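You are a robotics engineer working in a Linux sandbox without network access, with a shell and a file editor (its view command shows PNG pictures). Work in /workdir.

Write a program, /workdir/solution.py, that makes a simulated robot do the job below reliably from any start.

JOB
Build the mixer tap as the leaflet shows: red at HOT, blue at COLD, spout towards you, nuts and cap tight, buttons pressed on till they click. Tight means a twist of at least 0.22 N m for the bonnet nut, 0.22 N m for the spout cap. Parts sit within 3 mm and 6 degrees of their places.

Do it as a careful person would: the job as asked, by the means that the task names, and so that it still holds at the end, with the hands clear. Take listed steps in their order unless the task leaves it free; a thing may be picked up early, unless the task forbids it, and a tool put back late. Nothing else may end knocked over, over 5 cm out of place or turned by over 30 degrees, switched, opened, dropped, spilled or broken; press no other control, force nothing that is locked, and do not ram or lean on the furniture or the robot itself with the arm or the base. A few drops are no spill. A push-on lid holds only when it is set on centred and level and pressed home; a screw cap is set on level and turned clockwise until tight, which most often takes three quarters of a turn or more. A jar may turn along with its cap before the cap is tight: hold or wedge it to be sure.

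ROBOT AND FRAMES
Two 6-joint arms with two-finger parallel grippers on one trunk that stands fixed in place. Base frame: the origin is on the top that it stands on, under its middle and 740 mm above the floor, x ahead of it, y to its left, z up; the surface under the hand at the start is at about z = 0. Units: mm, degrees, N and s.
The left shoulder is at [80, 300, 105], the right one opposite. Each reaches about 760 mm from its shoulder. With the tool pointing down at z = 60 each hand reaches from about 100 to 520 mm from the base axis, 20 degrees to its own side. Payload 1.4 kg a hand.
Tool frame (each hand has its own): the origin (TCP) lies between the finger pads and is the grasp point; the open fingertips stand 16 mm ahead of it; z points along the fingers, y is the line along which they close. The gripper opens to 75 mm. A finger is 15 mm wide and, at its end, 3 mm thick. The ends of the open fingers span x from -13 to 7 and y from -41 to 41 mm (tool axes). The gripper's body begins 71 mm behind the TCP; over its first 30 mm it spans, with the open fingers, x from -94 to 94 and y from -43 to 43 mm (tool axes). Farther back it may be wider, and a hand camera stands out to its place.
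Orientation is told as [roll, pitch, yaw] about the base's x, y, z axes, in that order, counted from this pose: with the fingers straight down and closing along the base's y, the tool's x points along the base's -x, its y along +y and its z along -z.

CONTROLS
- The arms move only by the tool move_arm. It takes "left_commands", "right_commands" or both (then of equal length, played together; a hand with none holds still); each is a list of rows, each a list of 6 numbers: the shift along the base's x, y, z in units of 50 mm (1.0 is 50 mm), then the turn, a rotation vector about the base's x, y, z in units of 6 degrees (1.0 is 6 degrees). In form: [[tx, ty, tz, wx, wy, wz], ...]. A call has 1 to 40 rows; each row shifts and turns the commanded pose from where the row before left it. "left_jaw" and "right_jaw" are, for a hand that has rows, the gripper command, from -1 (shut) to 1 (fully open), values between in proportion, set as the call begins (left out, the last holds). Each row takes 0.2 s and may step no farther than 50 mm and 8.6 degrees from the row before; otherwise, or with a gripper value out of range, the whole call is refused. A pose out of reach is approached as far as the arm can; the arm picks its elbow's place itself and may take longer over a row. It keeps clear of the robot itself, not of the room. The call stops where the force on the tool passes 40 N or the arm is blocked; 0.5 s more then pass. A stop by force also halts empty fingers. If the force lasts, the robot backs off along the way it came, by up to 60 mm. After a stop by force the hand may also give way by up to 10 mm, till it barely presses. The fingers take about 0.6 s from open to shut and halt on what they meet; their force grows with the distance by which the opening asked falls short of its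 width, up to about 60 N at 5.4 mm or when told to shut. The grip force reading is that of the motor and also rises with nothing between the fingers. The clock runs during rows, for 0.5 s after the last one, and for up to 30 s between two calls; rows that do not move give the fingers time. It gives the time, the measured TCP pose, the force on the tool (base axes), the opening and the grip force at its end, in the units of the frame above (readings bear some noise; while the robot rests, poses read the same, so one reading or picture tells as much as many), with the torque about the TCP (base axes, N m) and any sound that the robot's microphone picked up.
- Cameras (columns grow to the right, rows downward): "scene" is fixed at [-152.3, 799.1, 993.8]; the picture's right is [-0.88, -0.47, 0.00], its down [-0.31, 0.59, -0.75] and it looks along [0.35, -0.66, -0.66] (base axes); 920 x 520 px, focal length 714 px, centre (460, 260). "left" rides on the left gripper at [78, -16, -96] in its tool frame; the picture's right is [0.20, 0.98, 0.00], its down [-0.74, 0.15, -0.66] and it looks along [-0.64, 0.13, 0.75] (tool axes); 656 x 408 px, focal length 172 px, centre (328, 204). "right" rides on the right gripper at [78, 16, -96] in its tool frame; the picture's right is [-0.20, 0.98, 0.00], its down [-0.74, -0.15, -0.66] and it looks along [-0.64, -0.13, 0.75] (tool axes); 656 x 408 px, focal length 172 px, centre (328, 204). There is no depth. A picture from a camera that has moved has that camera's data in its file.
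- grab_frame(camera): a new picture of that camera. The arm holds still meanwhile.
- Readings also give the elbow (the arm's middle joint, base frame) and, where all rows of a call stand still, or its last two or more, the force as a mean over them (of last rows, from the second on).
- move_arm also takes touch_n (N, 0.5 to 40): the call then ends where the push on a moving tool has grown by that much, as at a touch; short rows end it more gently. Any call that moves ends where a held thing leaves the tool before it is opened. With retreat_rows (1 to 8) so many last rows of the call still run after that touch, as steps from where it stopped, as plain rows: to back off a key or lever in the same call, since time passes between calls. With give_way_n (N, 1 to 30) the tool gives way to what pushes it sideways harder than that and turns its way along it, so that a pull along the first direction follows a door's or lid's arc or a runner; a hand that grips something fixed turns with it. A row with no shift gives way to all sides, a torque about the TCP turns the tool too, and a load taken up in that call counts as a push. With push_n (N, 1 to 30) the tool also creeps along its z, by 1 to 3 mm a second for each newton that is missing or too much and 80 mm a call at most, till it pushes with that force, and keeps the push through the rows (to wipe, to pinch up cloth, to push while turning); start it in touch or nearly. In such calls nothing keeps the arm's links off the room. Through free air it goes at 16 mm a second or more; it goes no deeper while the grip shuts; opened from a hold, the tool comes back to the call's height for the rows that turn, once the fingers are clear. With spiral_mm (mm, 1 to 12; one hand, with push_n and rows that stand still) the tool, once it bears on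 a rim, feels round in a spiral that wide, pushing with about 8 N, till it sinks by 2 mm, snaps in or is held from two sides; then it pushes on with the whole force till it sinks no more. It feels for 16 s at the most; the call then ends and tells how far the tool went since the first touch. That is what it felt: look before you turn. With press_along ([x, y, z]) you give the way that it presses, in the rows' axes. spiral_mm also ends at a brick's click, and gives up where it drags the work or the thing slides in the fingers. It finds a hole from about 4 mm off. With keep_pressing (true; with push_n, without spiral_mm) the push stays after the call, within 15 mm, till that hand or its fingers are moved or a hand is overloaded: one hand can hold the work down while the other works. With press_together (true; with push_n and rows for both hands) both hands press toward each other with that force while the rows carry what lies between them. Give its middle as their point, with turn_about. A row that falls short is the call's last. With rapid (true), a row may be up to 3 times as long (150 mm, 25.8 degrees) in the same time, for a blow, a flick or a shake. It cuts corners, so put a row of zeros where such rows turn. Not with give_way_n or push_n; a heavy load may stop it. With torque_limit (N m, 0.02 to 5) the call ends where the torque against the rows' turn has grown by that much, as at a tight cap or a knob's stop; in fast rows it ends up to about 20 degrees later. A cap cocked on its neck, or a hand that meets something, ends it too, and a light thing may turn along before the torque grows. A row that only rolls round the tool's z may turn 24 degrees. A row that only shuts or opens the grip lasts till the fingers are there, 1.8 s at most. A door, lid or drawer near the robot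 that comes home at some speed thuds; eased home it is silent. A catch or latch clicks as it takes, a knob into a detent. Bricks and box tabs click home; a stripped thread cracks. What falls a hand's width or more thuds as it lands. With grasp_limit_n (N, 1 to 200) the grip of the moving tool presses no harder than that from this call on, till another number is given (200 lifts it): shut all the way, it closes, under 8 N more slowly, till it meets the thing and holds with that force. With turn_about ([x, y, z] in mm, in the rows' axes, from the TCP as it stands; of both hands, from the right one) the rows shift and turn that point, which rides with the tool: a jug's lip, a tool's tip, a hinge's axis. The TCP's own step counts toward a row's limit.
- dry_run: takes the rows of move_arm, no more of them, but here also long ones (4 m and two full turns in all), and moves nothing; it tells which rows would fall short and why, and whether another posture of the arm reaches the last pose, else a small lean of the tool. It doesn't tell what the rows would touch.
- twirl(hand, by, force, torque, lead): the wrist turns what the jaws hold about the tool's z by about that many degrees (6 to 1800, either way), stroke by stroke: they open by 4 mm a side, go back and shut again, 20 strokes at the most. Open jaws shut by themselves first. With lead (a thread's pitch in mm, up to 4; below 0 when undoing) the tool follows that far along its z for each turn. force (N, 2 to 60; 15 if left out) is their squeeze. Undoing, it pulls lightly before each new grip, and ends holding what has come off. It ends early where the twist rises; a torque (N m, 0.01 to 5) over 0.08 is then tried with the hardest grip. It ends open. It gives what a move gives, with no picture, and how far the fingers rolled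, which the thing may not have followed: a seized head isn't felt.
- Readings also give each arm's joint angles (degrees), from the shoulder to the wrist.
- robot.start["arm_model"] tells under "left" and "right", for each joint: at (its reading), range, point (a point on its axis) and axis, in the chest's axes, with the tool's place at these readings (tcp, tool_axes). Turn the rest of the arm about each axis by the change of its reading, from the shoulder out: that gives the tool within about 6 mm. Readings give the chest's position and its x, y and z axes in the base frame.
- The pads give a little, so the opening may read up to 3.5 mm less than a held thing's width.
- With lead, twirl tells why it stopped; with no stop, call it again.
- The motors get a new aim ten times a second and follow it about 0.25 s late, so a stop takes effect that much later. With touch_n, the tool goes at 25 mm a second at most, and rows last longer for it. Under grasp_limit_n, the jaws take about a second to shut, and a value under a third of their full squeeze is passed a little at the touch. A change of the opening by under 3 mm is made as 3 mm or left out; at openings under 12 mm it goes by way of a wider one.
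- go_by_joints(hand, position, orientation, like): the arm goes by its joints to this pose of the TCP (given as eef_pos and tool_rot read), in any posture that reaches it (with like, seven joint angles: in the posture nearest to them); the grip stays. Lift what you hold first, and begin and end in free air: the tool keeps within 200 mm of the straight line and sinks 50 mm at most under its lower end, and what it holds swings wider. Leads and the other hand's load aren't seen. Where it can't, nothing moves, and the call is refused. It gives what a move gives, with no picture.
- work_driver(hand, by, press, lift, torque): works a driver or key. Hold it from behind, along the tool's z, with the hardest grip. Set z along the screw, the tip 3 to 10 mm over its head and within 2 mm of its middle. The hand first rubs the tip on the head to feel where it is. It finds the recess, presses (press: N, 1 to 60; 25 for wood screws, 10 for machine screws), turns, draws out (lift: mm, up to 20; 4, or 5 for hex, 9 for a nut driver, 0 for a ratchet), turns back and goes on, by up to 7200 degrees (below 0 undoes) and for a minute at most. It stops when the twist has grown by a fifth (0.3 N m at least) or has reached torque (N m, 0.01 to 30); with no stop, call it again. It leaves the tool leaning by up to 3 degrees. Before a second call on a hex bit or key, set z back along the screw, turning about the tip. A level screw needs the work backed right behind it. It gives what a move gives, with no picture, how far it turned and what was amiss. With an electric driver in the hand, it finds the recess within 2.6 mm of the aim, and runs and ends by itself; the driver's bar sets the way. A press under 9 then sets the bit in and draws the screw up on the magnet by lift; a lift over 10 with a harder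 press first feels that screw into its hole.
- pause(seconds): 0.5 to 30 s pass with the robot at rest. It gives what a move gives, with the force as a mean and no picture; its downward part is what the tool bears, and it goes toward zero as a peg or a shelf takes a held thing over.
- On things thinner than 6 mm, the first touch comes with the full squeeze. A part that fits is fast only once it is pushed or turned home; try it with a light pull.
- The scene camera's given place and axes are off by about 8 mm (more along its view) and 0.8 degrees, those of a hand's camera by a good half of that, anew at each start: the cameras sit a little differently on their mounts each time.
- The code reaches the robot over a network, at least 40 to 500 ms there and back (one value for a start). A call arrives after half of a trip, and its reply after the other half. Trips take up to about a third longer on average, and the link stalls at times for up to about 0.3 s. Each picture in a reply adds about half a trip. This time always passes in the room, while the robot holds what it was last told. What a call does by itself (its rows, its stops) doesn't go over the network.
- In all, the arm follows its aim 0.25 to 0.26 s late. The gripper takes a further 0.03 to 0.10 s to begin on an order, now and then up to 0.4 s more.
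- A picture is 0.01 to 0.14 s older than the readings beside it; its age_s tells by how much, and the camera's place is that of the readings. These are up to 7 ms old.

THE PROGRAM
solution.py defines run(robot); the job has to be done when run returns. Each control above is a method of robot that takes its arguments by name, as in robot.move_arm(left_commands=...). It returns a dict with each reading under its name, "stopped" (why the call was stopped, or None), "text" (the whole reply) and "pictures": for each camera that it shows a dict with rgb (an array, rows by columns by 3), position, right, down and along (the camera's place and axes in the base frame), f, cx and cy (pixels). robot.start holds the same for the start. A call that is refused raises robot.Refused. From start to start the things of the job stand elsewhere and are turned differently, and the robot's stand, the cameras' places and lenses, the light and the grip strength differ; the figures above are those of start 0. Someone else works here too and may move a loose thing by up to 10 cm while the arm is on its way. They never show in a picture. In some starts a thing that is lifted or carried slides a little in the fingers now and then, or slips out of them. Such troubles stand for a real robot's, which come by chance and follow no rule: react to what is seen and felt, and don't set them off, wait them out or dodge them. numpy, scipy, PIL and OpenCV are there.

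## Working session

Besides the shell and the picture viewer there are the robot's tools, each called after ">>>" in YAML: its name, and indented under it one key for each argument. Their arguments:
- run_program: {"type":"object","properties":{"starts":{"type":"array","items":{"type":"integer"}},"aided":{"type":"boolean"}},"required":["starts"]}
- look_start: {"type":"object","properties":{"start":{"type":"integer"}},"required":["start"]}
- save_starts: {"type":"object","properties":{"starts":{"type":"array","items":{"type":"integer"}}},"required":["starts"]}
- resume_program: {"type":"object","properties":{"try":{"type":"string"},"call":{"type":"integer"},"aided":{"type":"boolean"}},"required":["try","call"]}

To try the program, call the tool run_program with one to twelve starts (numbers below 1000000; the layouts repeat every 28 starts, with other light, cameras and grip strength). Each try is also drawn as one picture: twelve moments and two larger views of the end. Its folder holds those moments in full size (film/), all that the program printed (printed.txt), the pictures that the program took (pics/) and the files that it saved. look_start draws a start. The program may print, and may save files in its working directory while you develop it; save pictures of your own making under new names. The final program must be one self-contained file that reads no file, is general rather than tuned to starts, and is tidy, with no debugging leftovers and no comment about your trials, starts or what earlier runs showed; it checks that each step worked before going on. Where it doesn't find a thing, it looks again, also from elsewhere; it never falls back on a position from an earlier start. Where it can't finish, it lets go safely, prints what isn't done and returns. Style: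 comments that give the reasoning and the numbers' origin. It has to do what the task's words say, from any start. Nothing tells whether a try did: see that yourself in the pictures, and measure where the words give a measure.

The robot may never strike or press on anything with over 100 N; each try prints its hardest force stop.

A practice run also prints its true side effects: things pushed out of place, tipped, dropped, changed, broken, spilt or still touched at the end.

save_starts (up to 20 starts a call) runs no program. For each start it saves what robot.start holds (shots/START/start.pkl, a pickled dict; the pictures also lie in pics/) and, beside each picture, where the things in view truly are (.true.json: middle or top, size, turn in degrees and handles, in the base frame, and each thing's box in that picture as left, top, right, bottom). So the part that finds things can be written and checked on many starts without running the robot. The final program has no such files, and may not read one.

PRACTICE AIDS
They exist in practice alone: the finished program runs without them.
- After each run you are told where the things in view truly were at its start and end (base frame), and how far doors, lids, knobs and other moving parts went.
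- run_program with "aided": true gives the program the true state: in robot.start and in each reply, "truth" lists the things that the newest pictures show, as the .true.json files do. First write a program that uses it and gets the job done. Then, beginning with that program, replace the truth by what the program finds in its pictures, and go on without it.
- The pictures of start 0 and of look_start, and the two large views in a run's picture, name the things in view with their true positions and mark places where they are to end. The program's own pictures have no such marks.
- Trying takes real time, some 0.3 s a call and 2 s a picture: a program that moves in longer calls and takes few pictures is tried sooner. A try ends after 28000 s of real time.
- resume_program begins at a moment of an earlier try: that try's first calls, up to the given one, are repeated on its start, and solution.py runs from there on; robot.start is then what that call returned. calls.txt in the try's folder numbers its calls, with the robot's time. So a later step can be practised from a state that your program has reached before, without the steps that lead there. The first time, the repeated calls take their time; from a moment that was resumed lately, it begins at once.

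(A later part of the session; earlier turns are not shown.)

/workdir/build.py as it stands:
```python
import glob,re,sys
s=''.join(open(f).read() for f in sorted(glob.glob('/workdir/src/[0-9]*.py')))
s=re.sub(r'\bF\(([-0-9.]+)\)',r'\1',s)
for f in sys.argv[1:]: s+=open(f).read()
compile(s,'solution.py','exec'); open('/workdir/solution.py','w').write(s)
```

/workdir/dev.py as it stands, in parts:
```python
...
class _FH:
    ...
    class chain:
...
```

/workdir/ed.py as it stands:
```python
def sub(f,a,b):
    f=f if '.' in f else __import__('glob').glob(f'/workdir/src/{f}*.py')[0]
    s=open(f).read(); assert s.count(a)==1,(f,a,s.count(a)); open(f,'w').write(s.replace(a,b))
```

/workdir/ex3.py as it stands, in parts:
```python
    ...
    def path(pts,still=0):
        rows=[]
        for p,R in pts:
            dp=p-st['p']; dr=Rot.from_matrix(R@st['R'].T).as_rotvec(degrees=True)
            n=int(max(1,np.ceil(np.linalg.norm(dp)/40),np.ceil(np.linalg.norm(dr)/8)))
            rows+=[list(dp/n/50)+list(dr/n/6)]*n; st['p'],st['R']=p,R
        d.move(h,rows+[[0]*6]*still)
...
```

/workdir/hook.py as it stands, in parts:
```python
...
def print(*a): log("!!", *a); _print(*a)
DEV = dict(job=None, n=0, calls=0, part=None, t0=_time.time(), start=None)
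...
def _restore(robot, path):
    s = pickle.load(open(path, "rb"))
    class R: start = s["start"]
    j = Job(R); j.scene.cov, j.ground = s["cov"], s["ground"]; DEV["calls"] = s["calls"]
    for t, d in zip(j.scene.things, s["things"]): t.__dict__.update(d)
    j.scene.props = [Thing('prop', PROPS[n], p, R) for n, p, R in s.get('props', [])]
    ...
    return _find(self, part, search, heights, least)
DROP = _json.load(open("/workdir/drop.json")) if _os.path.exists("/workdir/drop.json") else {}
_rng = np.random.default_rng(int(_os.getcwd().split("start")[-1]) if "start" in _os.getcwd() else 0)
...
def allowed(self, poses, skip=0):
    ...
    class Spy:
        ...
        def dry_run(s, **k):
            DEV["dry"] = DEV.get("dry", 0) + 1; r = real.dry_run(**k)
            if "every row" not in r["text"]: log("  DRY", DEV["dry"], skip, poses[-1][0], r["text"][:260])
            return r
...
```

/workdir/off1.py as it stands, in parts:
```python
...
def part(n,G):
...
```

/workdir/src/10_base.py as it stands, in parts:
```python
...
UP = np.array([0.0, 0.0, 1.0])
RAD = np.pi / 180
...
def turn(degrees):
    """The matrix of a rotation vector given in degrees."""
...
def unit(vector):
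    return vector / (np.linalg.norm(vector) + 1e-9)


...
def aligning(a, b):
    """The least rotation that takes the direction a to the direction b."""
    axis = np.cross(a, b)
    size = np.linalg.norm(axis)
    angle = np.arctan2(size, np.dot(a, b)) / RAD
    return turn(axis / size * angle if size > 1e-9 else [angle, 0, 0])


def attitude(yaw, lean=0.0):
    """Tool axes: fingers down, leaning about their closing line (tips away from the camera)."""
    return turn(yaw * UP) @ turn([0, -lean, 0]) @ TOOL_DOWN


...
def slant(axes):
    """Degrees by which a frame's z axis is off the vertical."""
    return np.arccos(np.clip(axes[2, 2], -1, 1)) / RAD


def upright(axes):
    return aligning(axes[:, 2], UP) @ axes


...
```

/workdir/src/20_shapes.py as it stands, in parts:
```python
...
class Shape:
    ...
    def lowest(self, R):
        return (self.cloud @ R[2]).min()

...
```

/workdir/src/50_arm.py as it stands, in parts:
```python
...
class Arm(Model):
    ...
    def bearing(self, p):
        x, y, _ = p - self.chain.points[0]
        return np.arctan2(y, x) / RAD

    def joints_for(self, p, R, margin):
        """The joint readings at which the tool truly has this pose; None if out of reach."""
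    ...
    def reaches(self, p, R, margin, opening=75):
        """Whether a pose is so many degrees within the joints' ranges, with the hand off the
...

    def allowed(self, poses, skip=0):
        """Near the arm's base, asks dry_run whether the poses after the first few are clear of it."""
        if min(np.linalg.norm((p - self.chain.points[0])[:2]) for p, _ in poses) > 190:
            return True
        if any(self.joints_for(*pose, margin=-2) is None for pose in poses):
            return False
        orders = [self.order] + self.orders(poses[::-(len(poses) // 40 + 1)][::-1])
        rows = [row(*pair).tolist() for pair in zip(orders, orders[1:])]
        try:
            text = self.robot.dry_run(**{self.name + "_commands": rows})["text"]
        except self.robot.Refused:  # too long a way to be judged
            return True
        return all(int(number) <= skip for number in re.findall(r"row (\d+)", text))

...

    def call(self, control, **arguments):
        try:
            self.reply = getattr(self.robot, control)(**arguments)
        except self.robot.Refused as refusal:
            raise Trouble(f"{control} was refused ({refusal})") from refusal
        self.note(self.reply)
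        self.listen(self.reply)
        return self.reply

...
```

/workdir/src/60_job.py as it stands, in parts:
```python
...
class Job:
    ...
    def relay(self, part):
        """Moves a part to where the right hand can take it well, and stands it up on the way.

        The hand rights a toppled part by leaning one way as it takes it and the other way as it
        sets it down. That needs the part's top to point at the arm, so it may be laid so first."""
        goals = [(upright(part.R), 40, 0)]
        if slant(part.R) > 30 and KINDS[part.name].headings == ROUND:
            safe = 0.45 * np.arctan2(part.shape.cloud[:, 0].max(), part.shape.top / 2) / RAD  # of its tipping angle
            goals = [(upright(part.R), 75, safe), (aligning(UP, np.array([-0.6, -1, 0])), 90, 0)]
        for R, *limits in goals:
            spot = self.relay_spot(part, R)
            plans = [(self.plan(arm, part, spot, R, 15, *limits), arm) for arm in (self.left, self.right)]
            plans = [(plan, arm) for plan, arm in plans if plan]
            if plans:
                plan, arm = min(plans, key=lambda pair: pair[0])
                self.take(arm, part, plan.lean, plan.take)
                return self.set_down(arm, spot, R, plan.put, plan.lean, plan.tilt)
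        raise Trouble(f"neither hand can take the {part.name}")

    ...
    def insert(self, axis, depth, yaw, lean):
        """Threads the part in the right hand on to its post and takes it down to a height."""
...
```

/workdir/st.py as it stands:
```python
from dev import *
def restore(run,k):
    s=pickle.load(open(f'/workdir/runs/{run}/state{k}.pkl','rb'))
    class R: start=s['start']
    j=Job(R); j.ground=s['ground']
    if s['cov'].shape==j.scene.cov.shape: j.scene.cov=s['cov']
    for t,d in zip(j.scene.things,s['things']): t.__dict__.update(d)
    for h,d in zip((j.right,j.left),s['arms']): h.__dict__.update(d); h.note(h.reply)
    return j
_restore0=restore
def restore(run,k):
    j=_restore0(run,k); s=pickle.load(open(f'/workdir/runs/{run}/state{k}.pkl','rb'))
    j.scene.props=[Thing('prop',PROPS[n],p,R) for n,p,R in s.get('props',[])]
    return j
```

```bash
cd /workdir; export OMP_NUM_THREADS=1; cat > /tmp/e4.py <<'EOF'
import sys; sys.path.insert(0,'/workdir')
from ed import sub
s=open('/workdir/src/50_arm.py').read()
a=s.index('    def allowed(self'); b=s.index('    def call(self')
s=s[:a]+'''    def allowed(self, poses, lead_in=()):
        """Whether the arm's own control would let it pass these poses. Asked only near its base,
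        where reaches() is not exact."""
        if min(np.linalg.norm((p - self.chain.points[0])[:2]) for p, _ in poses) > 190:
            return True
        if any(self.joints_for(*pose, margin=-2) is None for pose in poses):
            return False
        lead_in = [pose for pose in lead_in if self.joints_for(*pose, margin=0) is not None]
        orders = [self.order] + self.orders(lead_in + poses[::-(len(poses) // 40 + 1)][::-1])
        rows = [step.tolist() for step in map(row, orders, orders[1:])]
        try:
            text = self.robot.dry_run(**{self.name + "_commands": rows})["text"]
        except self.robot.Refused:  # too long a way to be judged
            return True
        return all(int(number) <= len(lead_in) for number in re.findall(r"row (\\d+)", text))

    def may_visit(self, poses):
        """The same for poses that are come at from open space, with 3 mm to spare."""
        foot, (p, R) = self.chain.points[0] * (1, 1, 0), poses[0]
        out = unit((p - foot) * (1, 1, 0))
        lead_in = (foot + 260 * out + 100 * UP, attitude(self.bearing(p))), (p + 60 * out, R)
        return self.allowed([(p - 3 * out, R) for p, R in poses], lead_in)

'''+s[b:]
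open('/workdir/src/50_arm.py','w').write(s)
sub('hook.py','def allowed(self, poses, skip=0):','def allowed(self, poses, skip=()):')
sub('hook.py','DEV["dry"] = DEV.get("dry", 0) + 1;','DEV["dry"] = DEV.get("dry", 0) + 1; DEV["calls"] += 1;')
sub('hook.py','DEV["dry"], skip, poses','DEV["dry"], len(skip), poses')
sub('st.py','''    class R: start=s['start']
''','''    class R:
        start=s['start']; Refused=KeyError; dry_run=staticmethod(lambda **k:dict(text=''))
''')
EOF
python3 /tmp/e4.py; cat > t18.py <<'EOF'
# can a toppled part be righted? per heading of its top
from st import *
import sys
np.set_printoptions(suppress=True,precision=0,linewidth=220)
run,k=sys.argv[1],int(sys.argv[2])
class Done(Exception): pass
for name in sys.argv[3].split(','):
  for at in [(240,0),(200,-150),(430,-100),(300,200),(220,-330)][:int(sys.argv[4])]:
    res=[]
    for hd in range(0,360,45):
        j=restore(run,k); part=[p for p in j.parts if p.name==name][0]; part.loose=True
        for o in j.parts:
            if o.loose and o is not part and o.p is not None and np.linalg.norm(o.p[:2]-at)<60: o.p=None
        part.R=aligning(UP,np.array([np.cos(hd*RAD),np.sin(hd*RAD),0])); part.p=np.r_[at,-part.shape.lowest(part.R)]
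        t=time.time(); out=''
        def take(arm,part,lean,yaw):
            global out; out+=f'{arm.name[0]}{lean}'
        def set_down(arm,p,R,yaw,lean,tilt=0):
            global out; part.p,part.R=p,R; out+='U' if slant(R)<5 else 'L'
        j.take,j.set_down=take,set_down
        try:
            for _ in range(2):
                if slant(part.R)>5: j.relay(part)
        except Trouble: out+='X'
        res.append(f'{out}({time.time()-t:.0f}s)')
    print(name,at,*res,flush=True)
EOF
(python3 t18.py 017_start49 14 diverter 5 & python3 t18.py 017_start49 4 "hot cartridge" 5; wait)
```

```text
diverter (240, 0) r60U(0s) l60U(1s) l-50U(1s) l-50U(1s) r-50U(1s) r-50U(1s) r-50U(0s) r-90Lr-50U(1s)
hot cartridge (240, 0) r65U(1s) l65U(1s) l-55U(1s) l-50U(1s) r-50U(1s) r-50U(1s) r-50U(1s) r-90Lr-50U(2s)
diverter (200, -150) X(1s) X(1s) l-50U(1s) l-50U(1s) r-50U(1s) r-80Lr-50U(2s) r-50U(1s) r-80Lr-50U(2s)
hot cartridge (200, -150) X(1s) X(1s) l-50U(1s) l-50U(1s) r-50U(1s) r-90Lr-50U(2s) r-50U(1s) r-85Lr-50U(2s)
diverter (430, -100) X(1s) X(1s) l-50U(1s) l-50U(1s) r-90Lr-50U(1s) r-90Lr-50U(2s) r-50U(1s) r-80Lr-50U(1s)
hot cartridge (430, -100) X(1s) X(1s) l-50U(1s) l-55U(1s) r-60U(1s) r-75Lr-50U(2s) r-60U(1s) r-85Lr-50U(2s)
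diverter (300, 200) X(1s) X(1s) X(1s) X(1s) X(1s) X(1s) X(1s) X(1s)
hot cartridge (300, 200) X(1s) X(1s) X(1s) X(1s) X(1s) r-80Lr-50U(1s) r-45U(1s) r-50U(1s)
diverter (220, -330) X(1s) X(1s) r-55U(1s) r-55U(1s) X(1s) r-55U(1s) r-80Lr-50U(2s) X(1s)
hot cartridge (220, -330) X(1s) X(1s) r-60U(1s) r-55U(1s) X(2s) r-60U(1s) r-85Lr-50U(2s) X(1s)
```

```bash
cd /workdir; export OMP_NUM_THREADS=1; python3 - <<'EOF'
from ed import sub
sub('60','''            goals = [(upright(part.R), 75, safe), (aligning(UP, np.array([-0.6, -1, 0])), 90, 0)]
''','''            goals = [(upright(part.R), 75, safe)]
            goals += [(aligning(UP, turn(way * UP)[:, 0]), 120, 0) for way in (240, 0, 120, 45)]
''')
sub('60','''That needs the part's top to point at the arm, so it may be laid so first."""''','''That works only for some ways of lying, so it may be laid such a way first."""''')
sub('t18.py','(300,200),','(350,100),')
EOF
(python3 t18.py 017_start49 14 diverter,"hot button" 5 & python3 t18.py 017_start49 4 "hot cartridge,tap knob" 5; wait) | sort
```

```text
diverter (200, -150) r110Lr60U(3s) r110Lr60U(3s) l-50U(1s) l-50U(1s) r-50U(1s) r-80Lr-50U(2s) r-50U(1s) r-80Lr-50U(2s)
diverter (220, -330) r105Lr60U(3s) r100Lr60U(3s) r-55U(1s) r-55U(1s) r-95Lr-50U(2s) r-55U(1s) r-80Lr-50U(2s) r95Lr60U(3s)
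diverter (240, 0) r60U(1s) l60U(1s) l-50U(1s) l-50U(1s) r-50U(1s) r-50U(1s) r-50U(1s) r-105Lr-50U(2s)
diverter (350, 100) X(2s) X(3s) X(3s) X(3s) X(3s) r-50U(1s) r-75Lr-50U(2s) r55U(1s)
diverter (430, -100) r100Lr60U(2s) r100Lr60U(4s) l-50U(1s) l-50U(1s) r-100Lr-50U(2s) r-90Lr-50U(2s) r-50U(1s) r-80Lr-50U(2s)
hot button (200, -150) r105Lr70U(4s) r105Lr70U(3s) l-50U(0s) l-50U(1s) r-50U(1s) r-75Lr-45U(2s) r-50U(1s) r-75Lr-45U(2s)
hot button (220, -330) r100Lr70U(3s) r120Lr70U(3s) r-50U(1s) r-55U(1s) r-90Lr-45U(2s) r-55U(1s) r-75Lr-45U(2s) r90Lr70U(3s)
hot button (240, 0) r70U(1s) l65U(1s) l-50U(1s) l-50U(1s) r-50U(1s) r-50U(1s) r-50U(0s) r-100Lr-45U(2s)
hot button (350, 100) r90Lr70U(2s) X(3s) X(2s) r-85Lr-45U(2s) r-85Lr-45U(1s) r-50U(1s) r-60U(1s) r-50U(1s)
hot button (430, -100) r90Lr70U(2s) r90Lr70U(4s) l-50U(1s) l-50U(1s) r-95Lr-45U(2s) r-85Lr-45U(2s) r-50U(1s) r-75Lr-45U(2s)
hot cartridge (200, -150) r120Lr65U(4s) r100Lr65U(4s) l-50U(1s) l-50U(1s) r-50U(1s) r-90Lr-50U(3s) r-50U(1s) r-85Lr-50U(2s)
hot cartridge (220, -330) X(5s) r120Lr65U(3s) r-60U(1s) r-55U(1s) r-105Lr-50U(3s) r-60U(1s) r-85Lr-50U(3s) r105Lr65U(3s)
hot cartridge (240, 0) r65U(1s) l65U(1s) l-55U(1s) l-50U(1s) r-50U(1s) r-50U(1s) r-50U(1s) r-90Lr-50U(2s)
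hot cartridge (350, 100) l80Lr65U(5s) X(3s) X(2s) X(3s) r-80Lr-50U(2s) r-50U(1s) r-75Lr-50U(3s) r-50U(1s)
hot cartridge (430, -100) r110Lr65U(2s) r100Lr65U(5s) l-50U(1s) l-55U(1s) r-60U(1s) r-100Lr-50U(3s) r-60U(1s) r-85Lr-50U(2s)
tap knob (200, -150) r105Lr65U(5s) r70U(1s) r50U(0s) l-45U(1s) r-45U(1s) r-65U(1s) r-45U(1s) r-65U(1s)
tap knob (220, -330) r95Lr65U(7s) r105Lr65U(5s) r-50U(1s) r-45U(1s) r-90Lr-45U(3s) r-50U(1s) r-65U(1s) r95Lr65U(3s)
tap knob (240, 0) l65U(1s) l60U(1s) l-45U(1s) l-45U(1s) r-45U(0s) r-45U(1s) r-50U(1s) r-65U(0s)
tap knob (350, 100) r70U(1s) l65U(1s) l-45U(1s) l-60U(1s) r-40U(1s) r-40U(1s) r-60U(1s) r-45U(1s)
tap knob (430, -100) r95Lr65U(3s) l70U(1s) l-45U(1s) r-45U(1s) r-65U(1s) r-65U(1s) r-50U(1s) r-75Lr-45U(2s)
```

```bash
cd /workdir; export OMP_NUM_THREADS=1; python3 build.py hook.py; python3 smoke.py 017_start47 16 | tail -3; echo '{"all":0.25,"hot cartridge":0.3,"cold cartridge":0.3}' > drop.json; rm -rf runs/017_start{46,50,51,62,65,70}
```

```text
  PLAN right bearing ring [ 213.2 -349.9    0. ] [  9.   0. 315.  15.   0.]
== spout cap 0.0 step 18 call 758 real 3s
  PLAN right spout cap [ 314.6 -413.3   -0.1] [13.9  5.  10.  15.   0. ]
```

>>> run_program:
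  starts: [62,65,70,46,50,51,53,54,55,56,57]

```text
start 62: the program ran to its end; ended at 1032 s after 508 calls; force stops 0; side effects: none; picture: runs/018_start62/film.png
truly, at the start (base frame, mm): base plate middle [360.0, 115.0, 17.0], turned 1.0 degrees; deck cover middle [276.0, 27.0, 8.0], turned 1.0 degrees; valve seat middle [179.0, -47.0, 5.0], turned -126.0 degrees; hot cartridge middle [129.0, 222.0, 39.0], turned -109.0 degrees; bell cover middle [417.0, -222.0, 17.0], turned -80.0 degrees; tap knob middle [376.0, 222.0, 12.0], turned -69.0 degrees; bearing ring middle [160.0, -226.0, 4.0], turned -116.0 degrees; valve seat middle [196.0, -119.0, 5.0], turned -105.0 degrees; cold cartridge middle [224.0, 189.0, 39.0], turned -109.0 degrees; bell cover middle [435.0, -309.0, 17.0], turned -94.0 degrees; tap knob middle [598.0, 112.0, 12.0], turned -101.0 degrees; bearing ring middle [228.0, -347.0, 4.0], turned -89.0 degrees; diverter middle [176.0, 205.0, 21.0], turned -109.0 degrees; spout middle [389.0, -413.0, 40.0], turned -78.0 degrees; bonnet nut middle [438.0, -81.0, 7.0], turned -91.0 degrees; hot button middle [233.0, -110.0, 6.0], turned -96.0 degrees
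truly, at the end (base frame, mm): base plate middle [323.0, -190.0, 33.0], turned 90.0 degrees; deck cover middle [322.0, -190.0, 43.0], turned 90.0 degrees; hot cartridge middle [323.0, -90.0, 81.0], turned -166.0 degrees; bell cover middle [322.0, -91.0, 68.0], turned -79.0 degrees; tap knob middle [376.0, 222.0, 12.0], turned -69.0 degrees; bearing ring middle [160.0, -226.0, 4.0], turned -116.0 degrees; cold cartridge middle [323.0, -290.0, 81.0], turned 165.0 degrees; bell cover middle [322.0, -290.0, 68.0], turned -95.0 degrees; tap knob middle [598.0, 112.0, 12.0], turned -101.0 degrees; bearing ring middle [228.0, -347.0, 4.0], turned -89.0 degrees; spout middle [389.0, -413.0, 40.0], turned -78.0 degrees; hot button middle [233.0, -110.0, 6.0], turned -96.0 degrees; cold button middle [227.0, -222.0, 6.0], turned -60.0 degrees; spout cap middle [150.0, -319.0, 11.0], turned -91.0 degrees; buffer middle [278.0, 310.0, 21.0], turned 0.0 degrees; wooden stand middle [389.0, -413.0, 17.0], turned -78.0 degrees
Trouble: the deck cover is not where it was.
Trouble: the bonnet nut was dropped on purpose.
Trouble: the bell cover was dropped on purpose.
Trouble: neither hand can take the tap knob.
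Trouble: neither hand can take the tap knob.
Trouble: neither hand can take the tap knob.
Trouble: neither hand can take the tap knob.
Trouble: neither hand can take the tap knob.
Trouble: neither hand can take the tap knob.
Trouble: neither hand can take the tap knob.
Trouble: neither hand can take the tap knob.
Trouble: neither hand can take the tap knob.
Trouble: neither hand can take the tap knob.
Giving up: the tap knob could not be mounted.
Not done: tap knob, tap knob, hot button, cold button, diverter, bearing ring, spout, bearing ring, spout cap.

start 65: the program ran to its end; ended at 2465 s after 1140 calls; force stops 0; side effects: none; picture: runs/018_start65/film.png
truly, at the start (base frame, mm): base plate middle [307.0, 112.0, 17.0], turned 6.0 degrees; deck cover middle [361.0, 12.0, 8.0], turned 1.0 degrees; valve seat middle [132.0, -101.0, 5.0], turned -56.0 degrees; hot cartridge middle [195.0, 208.0, 39.0], turned -85.0 degrees; bell cover middle [413.0, -236.0, 17.0], turned -96.0 degrees; tap knob middle [369.0, 221.0, 12.0], turned -88.0 degrees; bearing ring middle [165.0, -214.0, 4.0], turned -104.0 degrees; valve seat middle [230.0, -73.0, 5.0], turned -55.0 degrees; cold cartridge middle [295.0, 218.0, 39.0], turned -85.0 degrees; bell cover middle [461.0, -316.0, 17.0], turned -80.0 degrees; tap knob middle [509.0, 162.0, 12.0], turned -70.0 degrees; bearing ring middle [222.0, -350.0, 4.0], turned -83.0 degrees; spout middle [435.0, -410.0, 40.0], turned -101.0 degrees; bonnet nut middle [410.0, -60.0, 7.0], turned -95.0 degrees; hot button middle [208.0, -149.0, 6.0], turned -79.0 degrees; bonnet nut middle [447.0, -127.0, 7.0], turned -90.0 degrees
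truly, at the end (base frame, mm): base plate middle [323.0, -190.0, 33.0], turned 90.0 degrees; deck cover middle [324.0, -190.0, 43.0], turned 90.0 degrees; hot cartridge middle [323.0, -90.0, 81.0], turned 168.0 degrees; bell cover middle [323.0, -91.0, 68.0], turned -70.0 degrees; tap knob middle [310.0, -220.0, 73.0], turned 7.0 degrees; bearing ring middle [165.0, -214.0, 4.0], turned -104.0 degrees; cold cartridge middle [323.0, -290.0, 81.0], turned -170.0 degrees; bell cover middle [324.0, -291.0, 68.0], turned -166.0 degrees; tap knob middle [323.0, -90.0, 96.0], turned -138.0 degrees; bearing ring middle [222.0, -350.0, 4.0], turned -83.0 degrees; diverter middle [246.0, 213.0, 21.0], turned -84.0 degrees; spout middle [435.0, -410.0, 40.0], turned -101.0 degrees; hot button middle [208.0, -149.0, 6.0], turned -79.0 degrees; cold button middle [243.0, -262.0, 6.0], turned -100.0 degrees; spout cap middle [146.0, -330.0, 11.0], turned -119.0 degrees; buffer middle [278.0, 310.0, 21.0], turned 0.0 degrees
Trouble: the base plate was dropped on purpose.
Trouble: the valve seat was dropped on purpose.
Trouble: the valve seat is not where it was.
Trouble: the hot cartridge was dropped on purpose.
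Trouble: the cold cartridge was dropped on purpose.
Trouble: the tap knob is not where it was.
Trouble: the bonnet nut was dropped on purpose.
Trouble: the bonnet nut is not where it was.
Trouble: the bonnet nut does not go down its post.
Trouble: the bonnet nut does not go down its post.
Trouble: the bonnet nut does not go down its post.
Trouble: the bonnet nut does not go down its post.
Trouble: the bonnet nut was dropped on purpose.
Trouble: the tap knob was dropped on purpose.
Trouble: the tap knob was dropped on purpose.
Giving up: the tap knob is nowhere to be seen.
Not done: tap knob, hot button, cold button, diverter, bearing ring, spout, bearing ring, spout cap.

start 70: the program ran to its end; ended at 1843 s after 873 calls; force stops 0; side effects: none; picture: runs/018_start70/film.png
truly, at the start (base frame, mm): base plate middle [335.0, 116.0, 17.0], turned 0.0 degrees; deck cover middle [326.0, 15.0, 8.0], turned 3.0 degrees; valve seat middle [180.0, -74.0, 5.0], turned -113.0 degrees; hot cartridge middle [235.0, 206.0, 39.0], turned -100.0 degrees; bell cover middle [424.0, -235.0, 17.0], turned -79.0 degrees; tap knob middle [404.0, 229.0, 12.0], turned -80.0 degrees; bearing ring middle [166.0, -215.0, 4.0], turned -85.0 degrees; valve seat middle [219.0, -116.0, 5.0], turned -119.0 degrees; cold cartridge middle [333.0, 188.0, 39.0], turned -100.0 degrees; bell cover middle [418.0, -336.0, 17.0], turned -98.0 degrees; tap knob middle [527.0, 120.0, 12.0], turned -111.0 degrees; bearing ring middle [156.0, -300.0, 4.0], turned -69.0 degrees; diverter middle [284.0, 197.0, 21.0], turned -100.0 degrees; spout middle [383.0, -414.0, 40.0], turned -91.0 degrees; bonnet nut middle [422.0, -73.0, 7.0], turned -98.0 degrees; hot button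 middle [235.0, -69.0, 6.0], turned -111.0 degrees
truly, at the end (base frame, mm): base plate middle [323.0, -190.0, 33.0], turned 90.0 degrees; deck cover middle [323.0, -191.0, 43.0], turned 90.0 degrees; bell cover middle [322.0, -90.0, 68.0], turned -46.0 degrees; tap knob middle [323.0, -290.0, 96.0], turned -86.0 degrees; bearing ring middle [323.0, -190.0, 55.0], turned -76.0 degrees; bell cover middle [322.0, -291.0, 68.0], turned -125.0 degrees; tap knob middle [323.0, -90.0, 96.0], turned 177.0 degrees; bearing ring middle [156.0, -300.0, 4.0], turned -69.0 degrees; spout middle [261.0, -232.0, 44.0], turned 138.0 degrees; hot button middle [323.0, -90.0, 114.0], turned 179.0 degrees; cold button middle [323.0, -290.0, 114.0], turned -139.0 degrees; spout cap middle [239.0, -412.0, 11.0], turned -84.0 degrees; buffer middle [278.0, 310.0, 21.0], turned 0.0 degrees; wooden stand middle [383.0, -414.0, 17.0], turned -91.0 degrees; fridge door middle [328.0, 560.0, 46.0], turned -90.0 degrees; oil tin middle [398.0, 308.0, 11.0], turned -90.0 degrees
Trouble: the cold cartridge was dropped on purpose.
Trouble: the bonnet nut was dropped on purpose.
Trouble: the bell cover was dropped on purpose.
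Trouble: the tap knob was dropped on purpose.
Trouble: the tap knob was dropped on purpose.
Trouble: the hot button was dropped on purpose.
Trouble: the diverter was dropped on purpose.
Trouble: the spout was dropped on purpose.
Giving up: the spout is nowhere to be seen.
Not done: spout, bearing ring, spout cap.

start 46: the program ran to its end; ended at 2047 s after 1027 calls; force stops 0; side effects: none; picture: runs/018_start46/film.png
truly, at the start (base frame, mm): base plate middle [343.0, 113.0, 17.0], turned 0.0 degrees; deck cover middle [324.0, 23.0, 8.0], turned 7.0 degrees; valve seat middle [194.0, -50.0, 5.0], turned -66.0 degrees; hot cartridge middle [198.0, 190.0, 39.0], turned -69.0 degrees; bell cover middle [435.0, -229.0, 17.0], turned -89.0 degrees; tap knob middle [377.0, 209.0, 12.0], turned -78.0 degrees; bearing ring middle [158.0, -176.0, 4.0], turned -77.0 degrees; valve seat middle [237.0, -89.0, 5.0], turned -91.0 degrees; bell cover middle [434.0, -313.0, 17.0], turned -114.0 degrees; tap knob middle [504.0, 220.0, 12.0], turned -58.0 degrees; bearing ring middle [162.0, -256.0, 4.0], turned -68.0 degrees; diverter middle [244.0, 208.0, 21.0], turned -69.0 degrees; spout middle [403.0, -429.0, 40.0], turned -95.0 degrees; bonnet nut middle [426.0, -73.0, 7.0], turned -103.0 degrees; hot button middle [234.0, -164.0, 6.0], turned -65.0 degrees; bonnet nut middle [447.0, -157.0, 7.0], turned -109.0 degrees
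truly, at the end (base frame, mm): base plate middle [324.0, -190.0, 33.0], turned 90.0 degrees; deck cover middle [323.0, -190.0, 43.0], turned 90.0 degrees; bell cover middle [322.0, -90.0, 68.0], turned -128.0 degrees; tap knob middle [323.0, -90.0, 96.0], turned -71.0 degrees; bearing ring middle [323.0, -190.0, 55.0], turned -118.0 degrees; bell cover middle [322.0, -291.0, 68.0], turned -163.0 degrees; tap knob middle [323.0, -290.0, 96.0], turned 162.0 degrees; bearing ring middle [324.0, -191.0, 95.0], turned -35.0 degrees; diverter middle [323.0, -190.0, 95.0], turned -77.0 degrees; spout middle [251.0, -189.0, 91.0], turned -91.0 degrees; hot button middle [323.0, -90.0, 114.0], turned -114.0 degrees; cold button middle [323.0, -290.0, 114.0], turned -169.0 degrees; spout cap middle [323.0, -190.0, 110.0], turned -22.0 degrees; buffer middle [278.0, 310.0, 21.0], turned 0.0 degrees; fridge door middle [328.0, 560.0, 46.0], turned -90.0 degrees; wooden stand middle [405.0, -429.0, 17.0], turned -95.0 degrees
Trouble: the deck cover was dropped on purpose.
Trouble: the hot cartridge was dropped on purpose.
Trouble: the left hand was stopped on its way (out of reach).
Trouble: the bell cover is not where it was.
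Trouble: the tap knob was dropped on purpose.
Trouble: the tap knob was dropped on purpose.
Trouble: the bearing ring was dropped on purpose.
The tap is built.

start 50: the program ran to its end; ended at 1840 s after 941 calls; force stops 0; side effects: none; picture: runs/018_start50/film.png
truly, at the start (base frame, mm): base plate middle [321.0, 113.0, 17.0], turned 1.0 degrees; deck cover middle [245.0, 26.0, 8.0], turned -5.0 degrees; valve seat middle [159.0, -105.0, 5.0], turned -115.0 degrees; hot cartridge middle [167.0, 236.0, 39.0], turned -99.0 degrees; bell cover middle [419.0, -191.0, 17.0], turned -105.0 degrees; tap knob middle [338.0, 199.0, 12.0], turned -105.0 degrees; bearing ring middle [223.0, -274.0, 4.0], turned -83.0 degrees; valve seat middle [227.0, -109.0, 5.0], turned -126.0 degrees; cold cartridge middle [266.0, 221.0, 39.0], turned -99.0 degrees; bell cover middle [437.0, -303.0, 17.0], turned -66.0 degrees; tap knob middle [544.0, 165.0, 12.0], turned -76.0 degrees; bearing ring middle [180.0, -340.0, 4.0], turned -101.0 degrees; diverter middle [216.0, 229.0, 21.0], turned -99.0 degrees; spout middle [410.0, -402.0, 40.0], turned -91.0 degrees; bonnet nut middle [431.0, -39.0, 7.0], turned -108.0 degrees; hot button middle [185.0, -168.0, 6.0], turned -103.0 degrees
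truly, at the end (base frame, mm): base plate middle [323.0, -191.0, 33.0], turned 90.0 degrees; deck cover middle [323.0, -191.0, 43.0], turned 90.0 degrees; bell cover middle [323.0, -90.0, 68.0], turned -105.0 degrees; tap knob middle [323.0, -90.0, 96.0], turned -169.0 degrees; bearing ring middle [323.0, -191.0, 55.0], turned -153.0 degrees; bell cover middle [322.0, -291.0, 68.0], turned -136.0 degrees; tap knob middle [323.0, -290.0, 96.0], turned 173.0 degrees; bearing ring middle [180.0, -340.0, 4.0], turned -101.0 degrees; diverter middle [323.0, -190.0, 95.0], turned 155.0 degrees; spout middle [379.0, -361.0, 22.0], turned -88.0 degrees; hot button middle [323.0, -90.0, 114.0], turned -102.0 degrees; cold button middle [323.0, -290.0, 114.0], turned 145.0 degrees; spout cap middle [236.0, -421.0, 11.0], turned -71.0 degrees; buffer middle [278.0, 310.0, 21.0], turned 0.0 degrees; drilled block middle [217.0, 229.0, 8.0], turned -99.0 degrees; fridge door middle [328.0, 560.0, 46.0], turned -90.0 degrees
Trouble: the valve seat is not where it was.
Trouble: the hot cartridge was dropped on purpose.
Trouble: the cold cartridge was dropped on purpose.
Trouble: the tap knob was dropped on purpose.
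Trouble: the cold button was dropped on purpose.
Trouble: the bearing ring is not where it was.
Trouble: the bearing ring is not where it was.
Trouble: the spout was dropped on purpose.
Giving up: the spout is nowhere to be seen.
Not done: spout, bearing ring, spout cap.

start 51: the program ran to its end; ended at 1574 s after 890 calls; force stops 0; side effects: none; picture: runs/018_start51/film.png
truly, at the start (base frame, mm): base plate middle [343.0, 113.0, 17.0], turned 0.0 degrees; deck cover middle [351.0, 28.0, 8.0], turned -6.0 degrees; valve seat middle [150.0, -147.0, 5.0], turned -116.0 degrees; hot cartridge middle [169.0, 210.0, 39.0], turned -104.0 degrees; bell cover middle [456.0, -227.0, 17.0], turned -77.0 degrees; tap knob middle [378.0, 226.0, 12.0], turned -107.0 degrees; bearing ring middle [173.0, -257.0, 4.0], turned -90.0 degrees; valve seat middle [182.0, -100.0, 5.0], turned -94.0 degrees; cold cartridge middle [266.0, 186.0, 39.0], turned -104.0 degrees; bell cover middle [432.0, -317.0, 17.0], turned -88.0 degrees; bearing ring middle [170.0, -332.0, 4.0], turned -91.0 degrees; diverter middle [218.0, 198.0, 21.0], turned -104.0 degrees; spout middle [364.0, -387.0, 40.0], turned -90.0 degrees; bonnet nut middle [460.0, -81.0, 7.0], turned -84.0 degrees; hot button middle [228.0, -159.0, 6.0], turned -74.0 degrees; bonnet nut middle [403.0, -150.0, 7.0], turned -90.0 degrees
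truly, at the end (base frame, mm): base plate middle [323.0, -190.0, 33.0], turned 90.0 degrees; deck cover middle [324.0, -190.0, 43.0], turned 90.0 degrees; bell cover middle [323.0, -91.0, 68.0], turned -35.0 degrees; tap knob middle [323.0, -90.0, 96.0], turned -51.0 degrees; bearing ring middle [323.0, -190.0, 55.0], turned -164.0 degrees; bell cover middle [323.0, -291.0, 68.0], turned -102.0 degrees; tap knob middle [323.0, -289.0, 96.0], turned -115.0 degrees; bearing ring middle [170.0, -332.0, 4.0], turned -91.0 degrees; diverter middle [323.0, -190.0, 95.0], turned -108.0 degrees; spout middle [327.0, -409.0, 20.0], turned -174.0 degrees; hot button middle [323.0, -90.0, 114.0], turned -117.0 degrees; cold button middle [323.0, -290.0, 114.0], turned 163.0 degrees; spout cap middle [197.0, -405.0, 11.0], turned -99.0 degrees; buffer middle [278.0, 310.0, 21.0], turned 0.0 degrees; fridge door middle [328.0, 560.0, 46.0], turned -90.0 degrees; wooden stand middle [383.0, -417.0, 17.0], turned -75.0 degrees
Trouble: the valve seat was dropped on purpose.
Trouble: the hot cartridge was dropped on purpose.
Trouble: the bell cover was dropped on purpose.
Trouble: the tap knob is not where it was.
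Trouble: the tap knob was dropped on purpose.
Trouble: the bearing ring was dropped on purpose.
Trouble: the spout was dropped on purpose.
Giving up: the spout is nowhere to be seen.
Not done: spout, bearing ring, spout cap.

start 53: the program ran to its end; ended at 234 s after 140 calls; force stops 0; side effects: none; picture: runs/018_start53/film.png
truly, at the start (base frame, mm): base plate middle [333.0, 118.0, 17.0], turned -1.0 degrees; deck cover middle [293.0, 17.0, 8.0], turned 8.0 degrees; valve seat middle [190.0, -87.0, 5.0], turned -81.0 degrees; hot cartridge middle [138.0, 232.0, 39.0], turned -113.0 degrees; bell cover middle [428.0, -208.0, 17.0], turned -91.0 degrees; tap knob middle [374.0, 227.0, 12.0], turned -67.0 degrees; bearing ring middle [166.0, -163.0, 4.0], turned -88.0 degrees; valve seat middle [242.0, -107.0, 5.0], turned -73.0 degrees; cold cartridge middle [230.0, 193.0, 39.0], turned -113.0 degrees; bell cover middle [440.0, -310.0, 17.0], turned -109.0 degrees; bearing ring middle [172.0, -261.0, 4.0], turned -100.0 degrees; diverter middle [184.0, 213.0, 21.0], turned -113.0 degrees; spout middle [403.0, -405.0, 40.0], turned -102.0 degrees; bonnet nut middle [411.0, -74.0, 7.0], turned -97.0 degrees; hot button middle [254.0, -167.0, 6.0], turned -93.0 degrees; bonnet nut middle [422.0, -145.0, 7.0], turned -90.0 degrees
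truly, at the end (base frame, mm): base plate middle [323.0, -190.0, 33.0], turned 90.0 degrees; deck cover middle [322.0, -191.0, 43.0], turned 90.0 degrees; valve seat middle [189.0, -184.0, 9.0], turned -180.0 degrees; bell cover middle [428.0, -208.0, 17.0], turned -91.0 degrees; tap knob middle [374.0, 227.0, 12.0], turned -67.0 degrees; bearing ring middle [166.0, -163.0, 4.0], turned -88.0 degrees; bell cover middle [440.0, -310.0, 17.0], turned -109.0 degrees; tap knob middle [570.0, 204.0, 12.0], turned -95.0 degrees; bearing ring middle [172.0, -261.0, 4.0], turned -100.0 degrees; spout middle [403.0, -405.0, 40.0], turned -102.0 degrees; bonnet nut middle [411.0, -75.0, 7.0], turned -97.0 degrees; hot button middle [254.0, -167.0, 6.0], turned -93.0 degrees; bonnet nut middle [422.0, -145.0, 7.0], turned -90.0 degrees; cold button middle [238.0, -291.0, 6.0], turned -97.0 degrees; spout cap middle [167.0, -421.0, 11.0], turned -59.0 degrees; buffer middle [278.0, 310.0, 21.0], turned 0.0 degrees
Trouble: the base plate was dropped on purpose.
Trouble: the valve seat was dropped on purpose.
Trouble: neither hand can take the valve seat.
Trouble: neither hand can take the valve seat.
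Trouble: neither hand can take the valve seat.
Trouble: neither hand can take the valve seat.
Trouble: neither hand can take the valve seat.
Trouble: neither hand can take the valve seat.
Trouble: neither hand can take the valve seat.
Trouble: neither hand can take the valve seat.
Trouble: neither hand can take the valve seat.
Giving up: the valve seat could not be mounted.
Not done: valve seat, hot cartridge, cold cartridge, bonnet nut, bonnet nut, bell cover, bell cover, tap knob, tap knob, hot button, cold button, diverter, bearing ring, spout, bearing ring, spout cap.

start 54: the program ran to its end; ended at 186 s after 95 calls; force stops 0; side effects: none; picture: runs/018_start54/film.png
truly, at the start (base frame, mm): base plate middle [343.0, 113.0, 17.0], turned 0.0 degrees; deck cover middle [332.0, 25.0, 8.0], turned 1.0 degrees; valve seat middle [162.0, -48.0, 5.0], turned -78.0 degrees; hot cartridge middle [213.0, 182.0, 39.0], turned -83.0 degrees; bell cover middle [443.0, -228.0, 17.0], turned -86.0 degrees; tap knob middle [389.0, 214.0, 12.0], turned -119.0 degrees; bearing ring middle [152.0, -185.0, 4.0], turned -61.0 degrees; valve seat middle [200.0, -120.0, 5.0], turned -63.0 degrees; cold cartridge middle [312.0, 194.0, 39.0], turned -83.0 degrees; bell cover middle [440.0, -327.0, 17.0], turned -84.0 degrees; bearing ring middle [230.0, -375.0, 4.0], turned -106.0 degrees; spout middle [376.0, -433.0, 40.0], turned -90.0 degrees; bonnet nut middle [445.0, -50.0, 7.0], turned -82.0 degrees; hot button middle [227.0, -162.0, 6.0], turned -92.0 degrees; bonnet nut middle [423.0, -126.0, 7.0], turned -67.0 degrees; cold button middle [224.0, -295.0, 6.0], turned -92.0 degrees
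truly, at the end (base frame, mm): base plate middle [325.0, -14.0, 27.0], turned 7.0 degrees; deck cover middle [332.0, 25.0, 8.0], turned 1.0 degrees; valve seat middle [162.0, -48.0, 5.0], turned -78.0 degrees; bell cover middle [443.0, -228.0, 17.0], turned -86.0 degrees; tap knob middle [389.0, 214.0, 12.0], turned -119.0 degrees; bearing ring middle [152.0, -185.0, 4.0], turned -61.0 degrees; valve seat middle [200.0, -120.0, 5.0], turned -63.0 degrees; cold cartridge middle [312.0, 194.0, 39.0], turned -83.0 degrees; bell cover middle [440.0, -327.0, 17.0], turned -84.0 degrees; tap knob middle [602.0, 132.0, 12.0], turned -91.0 degrees; bearing ring middle [230.0, -375.0, 4.0], turned -106.0 degrees; diverter middle [262.0, 188.0, 21.0], turned -83.0 degrees; spout middle [376.0, -433.0, 40.0], turned -90.0 degrees; bonnet nut middle [445.0, -50.0, 7.0], turned -82.0 degrees; hot button middle [227.0, -162.0, 6.0], turned -92.0 degrees; bonnet nut middle [423.0, -126.0, 7.0], turned -67.0 degrees
Trouble: the base plate was dropped on purpose.
Trouble: neither hand can take the base plate.
Trouble: neither hand can take the base plate.
Trouble: neither hand can take the base plate.
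Trouble: neither hand can take the base plate.
Trouble: neither hand can take the base plate.
Trouble: neither hand can take the base plate.
Trouble: neither hand can take the base plate.
Trouble: neither hand can take the base plate.
Trouble: neither hand can take the base plate.
Giving up: the base plate could not be mounted.
Not done: base plate, deck cover, valve seat, valve seat, hot cartridge, cold cartridge, bonnet nut, bonnet nut, bell cover, bell cover, tap knob, tap knob, hot button, cold button, diverter, bearing ring, spout, bearing ring, spout cap.

start 55: the program ran to its end; ended at 1706 s after 950 calls; force stops 1, the hardest at 40 N; side effects: mt valve0 is still touched; picture: runs/018_start55/film.png
truly, at the start (base frame, mm): base plate middle [324.0, 125.0, 17.0], turned 3.0 degrees; deck cover middle [292.0, 21.0, 8.0], turned 7.0 degrees; valve seat middle [153.0, -168.0, 5.0], turned -107.0 degrees; bell cover middle [425.0, -224.0, 17.0], turned -85.0 degrees; tap knob middle [403.0, 204.0, 12.0], turned -107.0 degrees; bearing ring middle [173.0, -261.0, 4.0], turned -75.0 degrees; valve seat middle [244.0, -101.0, 5.0], turned -63.0 degrees; cold cartridge middle [291.0, 234.0, 39.0], turned -84.0 degrees; bell cover middle [414.0, -352.0, 17.0], turned -85.0 degrees; tap knob middle [510.0, 233.0, 12.0], turned -93.0 degrees; bearing ring middle [191.0, -328.0, 4.0], turned -109.0 degrees; spout middle [435.0, -426.0, 40.0], turned -93.0 degrees; bonnet nut middle [421.0, -80.0, 7.0], turned -88.0 degrees; hot button middle [215.0, -162.0, 6.0], turned -84.0 degrees; bonnet nut middle [446.0, -147.0, 7.0], turned -81.0 degrees; cold button middle [242.0, -223.0, 6.0], turned -71.0 degrees
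truly, at the end (base frame, mm): base plate middle [323.0, -189.0, 33.0], turned 90.0 degrees; deck cover middle [323.0, -191.0, 43.0], turned 90.0 degrees; hot cartridge middle [323.0, -89.0, 80.0], turned -93.0 degrees; bell cover middle [430.0, -221.0, 17.0], turned -84.0 degrees; tap knob middle [403.0, 204.0, 12.0], turned -107.0 degrees; bearing ring middle [173.0, -261.0, 4.0], turned -75.0 degrees; cold cartridge middle [323.0, -290.0, 81.0], turned 152.0 degrees; bell cover middle [414.0, -352.0, 17.0], turned -85.0 degrees; tap knob middle [510.0, 233.0, 12.0], turned -93.0 degrees; bearing ring middle [191.0, -328.0, 4.0], turned -109.0 degrees; diverter middle [242.0, 229.0, 21.0], turned -83.0 degrees; spout middle [435.0, -426.0, 40.0], turned -93.0 degrees; bonnet nut middle [237.0, -16.0, 7.0], turned 45.0 degrees; hot button middle [215.0, -162.0, 6.0], turned -84.0 degrees; bonnet nut middle [323.0, -90.0, 72.0], turned -135.0 degrees; cold button middle [242.0, -223.0, 6.0], turned -71.0 degrees
Trouble: the valve seat is not where it was.
Trouble: the valve seat was dropped on purpose.
Trouble: the valve seat is not where it was.
Trouble: the hot cartridge was dropped on purpose.
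Trouble: the bonnet nut was dropped on purpose.
Trouble: the bonnet nut was dropped on purpose.
Trouble: the bell cover is not where it was.
Trouble: the bonnet nut does not go down its post.
Trouble: the bonnet nut does not go down its post.
Trouble: the bonnet nut does not go down its post.
Trouble: the bonnet nut is not where it should be.
Trouble: the bonnet nut does not go down its post.
Trouble: the bonnet nut does not go down its post.
Trouble: the bonnet nut is not where it should be.
Trouble: the bonnet nut slipped out of the fingers.
Giving up: the bonnet nut could not be mounted.
Trouble: the right hand was stopped on its way (stopped in row 3 (right hand): the force on the tool passed its limit at 40 N (the readings are from after the stop); the commanded pose is now the measured one).
Not done: bonnet nut, bell cover, bell cover, tap knob, tap knob, hot button, cold button, diverter, bearing ring, spout, bearing ring, spout cap.

start 56: the program ran to its end; ended at 273 s after 262 calls; force stops 4, the hardest at 47 N; side effects: none; picture: runs/018_start56/film.png
truly, at the start (base frame, mm): base plate middle [346.0, 127.0, 17.0], turned 0.0 degrees; deck cover middle [319.0, 34.0, 8.0], turned -2.0 degrees; valve seat middle [247.0, -67.0, 5.0], turned -112.0 degrees; hot cartridge middle [177.0, 208.0, 39.0], turned -77.0 degrees; bell cover middle [436.0, -212.0, 17.0], turned -94.0 degrees; tap knob middle [406.0, 213.0, 12.0], turned -86.0 degrees; bearing ring middle [179.0, -267.0, 4.0], turned -93.0 degrees; valve seat middle [207.0, -111.0, 5.0], turned -82.0 degrees; cold cartridge middle [275.0, 231.0, 39.0], turned -77.0 degrees; bell cover middle [428.0, -311.0, 17.0], turned -74.0 degrees; tap knob middle [492.0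, 201.0, 12.0], turned -78.0 degrees; bearing ring middle [243.0, -336.0, 4.0], turned -85.0 degrees; diverter middle [226.0, 219.0, 21.0], turned -77.0 degrees; spout middle [482.0, -395.0, 40.0], turned -89.0 degrees; bonnet nut middle [426.0, -40.0, 7.0], turned -89.0 degrees; hot button middle [175.0, -201.0, 6.0], turned -121.0 degrees
truly, at the end (base frame, mm): base plate middle [115.0, 146.0, 3.0], turned -1.0 degrees; deck cover middle [319.0, 34.0, 8.0], turned -2.0 degrees; valve seat middle [247.0, -67.0, 5.0], turned -112.0 degrees; bell cover middle [436.0, -212.0, 17.0], turned -94.0 degrees; tap knob middle [406.0, 213.0, 12.0], turned -86.0 degrees; bearing ring middle [179.0, -267.0, 4.0], turned -93.0 degrees; valve seat middle [207.0, -111.0, 5.0], turned -82.0 degrees; bell cover middle [428.0, -311.0, 17.0], turned -74.0 degrees; tap knob middle [492.0, 201.0, 12.0], turned -78.0 degrees; bearing ring middle [243.0, -336.0, 4.0], turned -85.0 degrees; spout middle [482.0, -395.0, 40.0], turned -89.0 degrees; bonnet nut middle [426.0, -40.0, 7.0], turned -89.0 degrees; hot button middle [175.0, -201.0, 6.0], turned -121.0 degrees; bonnet nut middle [411.0, -146.0, 7.0], turned -92.0 degrees; cold button middle [251.0, -198.0, 6.0], turned -80.0 degrees; spout cap middle [234.0, -436.0, 11.0], turned -79.0 degrees
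Trouble: the left hand was stopped on its way (stopped in row 4 (left hand): the force on the tool passed its limit at 43 N (the readings are from after the stop); the commanded pose is now the measured one).
Trouble: the base plate was dropped on purpose.
Trouble: the left hand was stopped on its way (stopped in row 4 (left hand): the force on the tool passed its limit at 43 N (the readings are from after the stop); the commanded pose is now the measured one).
Trouble: the left hand was stopped on its way (stopped in row 4 (left hand): the force on the tool passed its limit at 41 N (the readings are from after the stop); the commanded pose is now the measured one).
Trouble: the left hand was stopped on its way (stopped in row 4 (left hand): the force on the tool passed its limit at 47 N (the readings are from after the stop); the commanded pose is now the measured one).
Trouble: the hand finds no way to mount the base plate.
Trouble: neither hand can take the base plate.
Trouble: neither hand can take the base plate.
Trouble: neither hand can take the base plate.
Trouble: neither hand can take the base plate.
Giving up: the base plate could not be mounted.
Not done: base plate, deck cover, valve seat, valve seat, hot cartridge, cold cartridge, bonnet nut, bonnet nut, bell cover, bell cover, tap knob, tap knob, hot button, cold button, diverter, bearing ring, spout, bearing ring, spout cap.

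start 57: the program ran to its end; ended at 1368 s after 695 calls; force stops 2, the hardest at 44 N; side effects: none; picture: runs/018_start57/film.png
truly, at the start (base frame, mm): base plate middle [318.0, 114.0, 17.0], turned 0.0 degrees; deck cover middle [315.0, 19.0, 8.0], turned 8.0 degrees; valve seat middle [172.0, -108.0, 5.0], turned -110.0 degrees; hot cartridge middle [211.0, 229.0, 39.0], turned -99.0 degrees; bell cover middle [426.0, -231.0, 17.0], turned -81.0 degrees; tap knob middle [393.0, 181.0, 12.0], turned -92.0 degrees; bearing ring middle [157.0, -196.0, 4.0], turned -58.0 degrees; valve seat middle [233.0, -123.0, 5.0], turned -88.0 degrees; cold cartridge middle [309.0, 214.0, 39.0], turned -99.0 degrees; bell cover middle [420.0, -318.0, 17.0], turned -82.0 degrees; tap knob middle [525.0, 136.0, 12.0], turned -109.0 degrees; bearing ring middle [179.0, -360.0, 4.0], turned -92.0 degrees; diverter middle [260.0, 222.0, 21.0], turned -99.0 degrees; spout middle [423.0, -414.0, 40.0], turned -80.0 degrees; bonnet nut middle [447.0, -79.0, 7.0], turned -121.0 degrees; hot button middle [238.0, -170.0, 6.0], turned -89.0 degrees
truly, at the end (base frame, mm): base plate middle [323.0, -190.0, 33.0], turned 90.0 degrees; deck cover middle [323.0, -190.0, 43.0], turned 90.0 degrees; hot cartridge middle [323.0, -89.0, 81.0], turned -133.0 degrees; bell cover middle [426.0, -231.0, 17.0], turned -81.0 degrees; tap knob middle [393.0, 181.0, 12.0], turned -92.0 degrees; bearing ring middle [157.0, -196.0, 4.0], turned -58.0 degrees; cold cartridge middle [322.0, -290.0, 81.0], turned -111.0 degrees; bell cover middle [420.0, -318.0, 17.0], turned -82.0 degrees; tap knob middle [525.0, 136.0, 12.0], turned -109.0 degrees; bearing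 ring middle [179.0, -360.0, 4.0], turned -92.0 degrees; diverter middle [261.0, 222.0, 21.0], turned -98.0 degrees; spout middle [423.0, -414.0, 40.0], turned -80.0 degrees; bonnet nut middle [323.0, -90.0, 72.0], turned 109.0 degrees; hot button middle [238.0, -170.0, 6.0], turned -89.0 degrees; bonnet nut middle [393.0, -93.0, 7.0], turned -128.0 degrees; cold button middle [229.0, -217.0, 6.0], turned -108.0 degrees
Trouble: the hot cartridge was dropped on purpose.
Trouble: the cold cartridge was dropped on purpose.
Trouble: the bonnet nut was dropped on purpose.
Trouble: the bonnet nut is not where it was.
Trouble: the bonnet nut is not where it should be.
Trouble: the fingers did not close on the bonnet nut.
Trouble: the bonnet nut is not where it was.
Trouble: the fingers did not close on the bonnet nut.
Trouble: the bonnet nut is not where it was.
Trouble: the right hand was stopped on its way (stopped in row 2 (right hand): the force on the tool passed its limit at 40 N (the readings are from after the stop); the commanded pose is now the measured one).
Trouble: the bonnet nut slipped out of the fingers.
Trouble: the bonnet nut slipped out of the fingers.
Trouble: the bonnet nut slipped out of the fingers.
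Trouble: the bonnet nut slipped out of the fingers.
Giving up: the bonnet nut could not be mounted.
Not done: bonnet nut, bell cover, bell cover, tap knob, tap knob, hot button, cold button, diverter, bearing ring, spout, bearing ring, spout cap.
```

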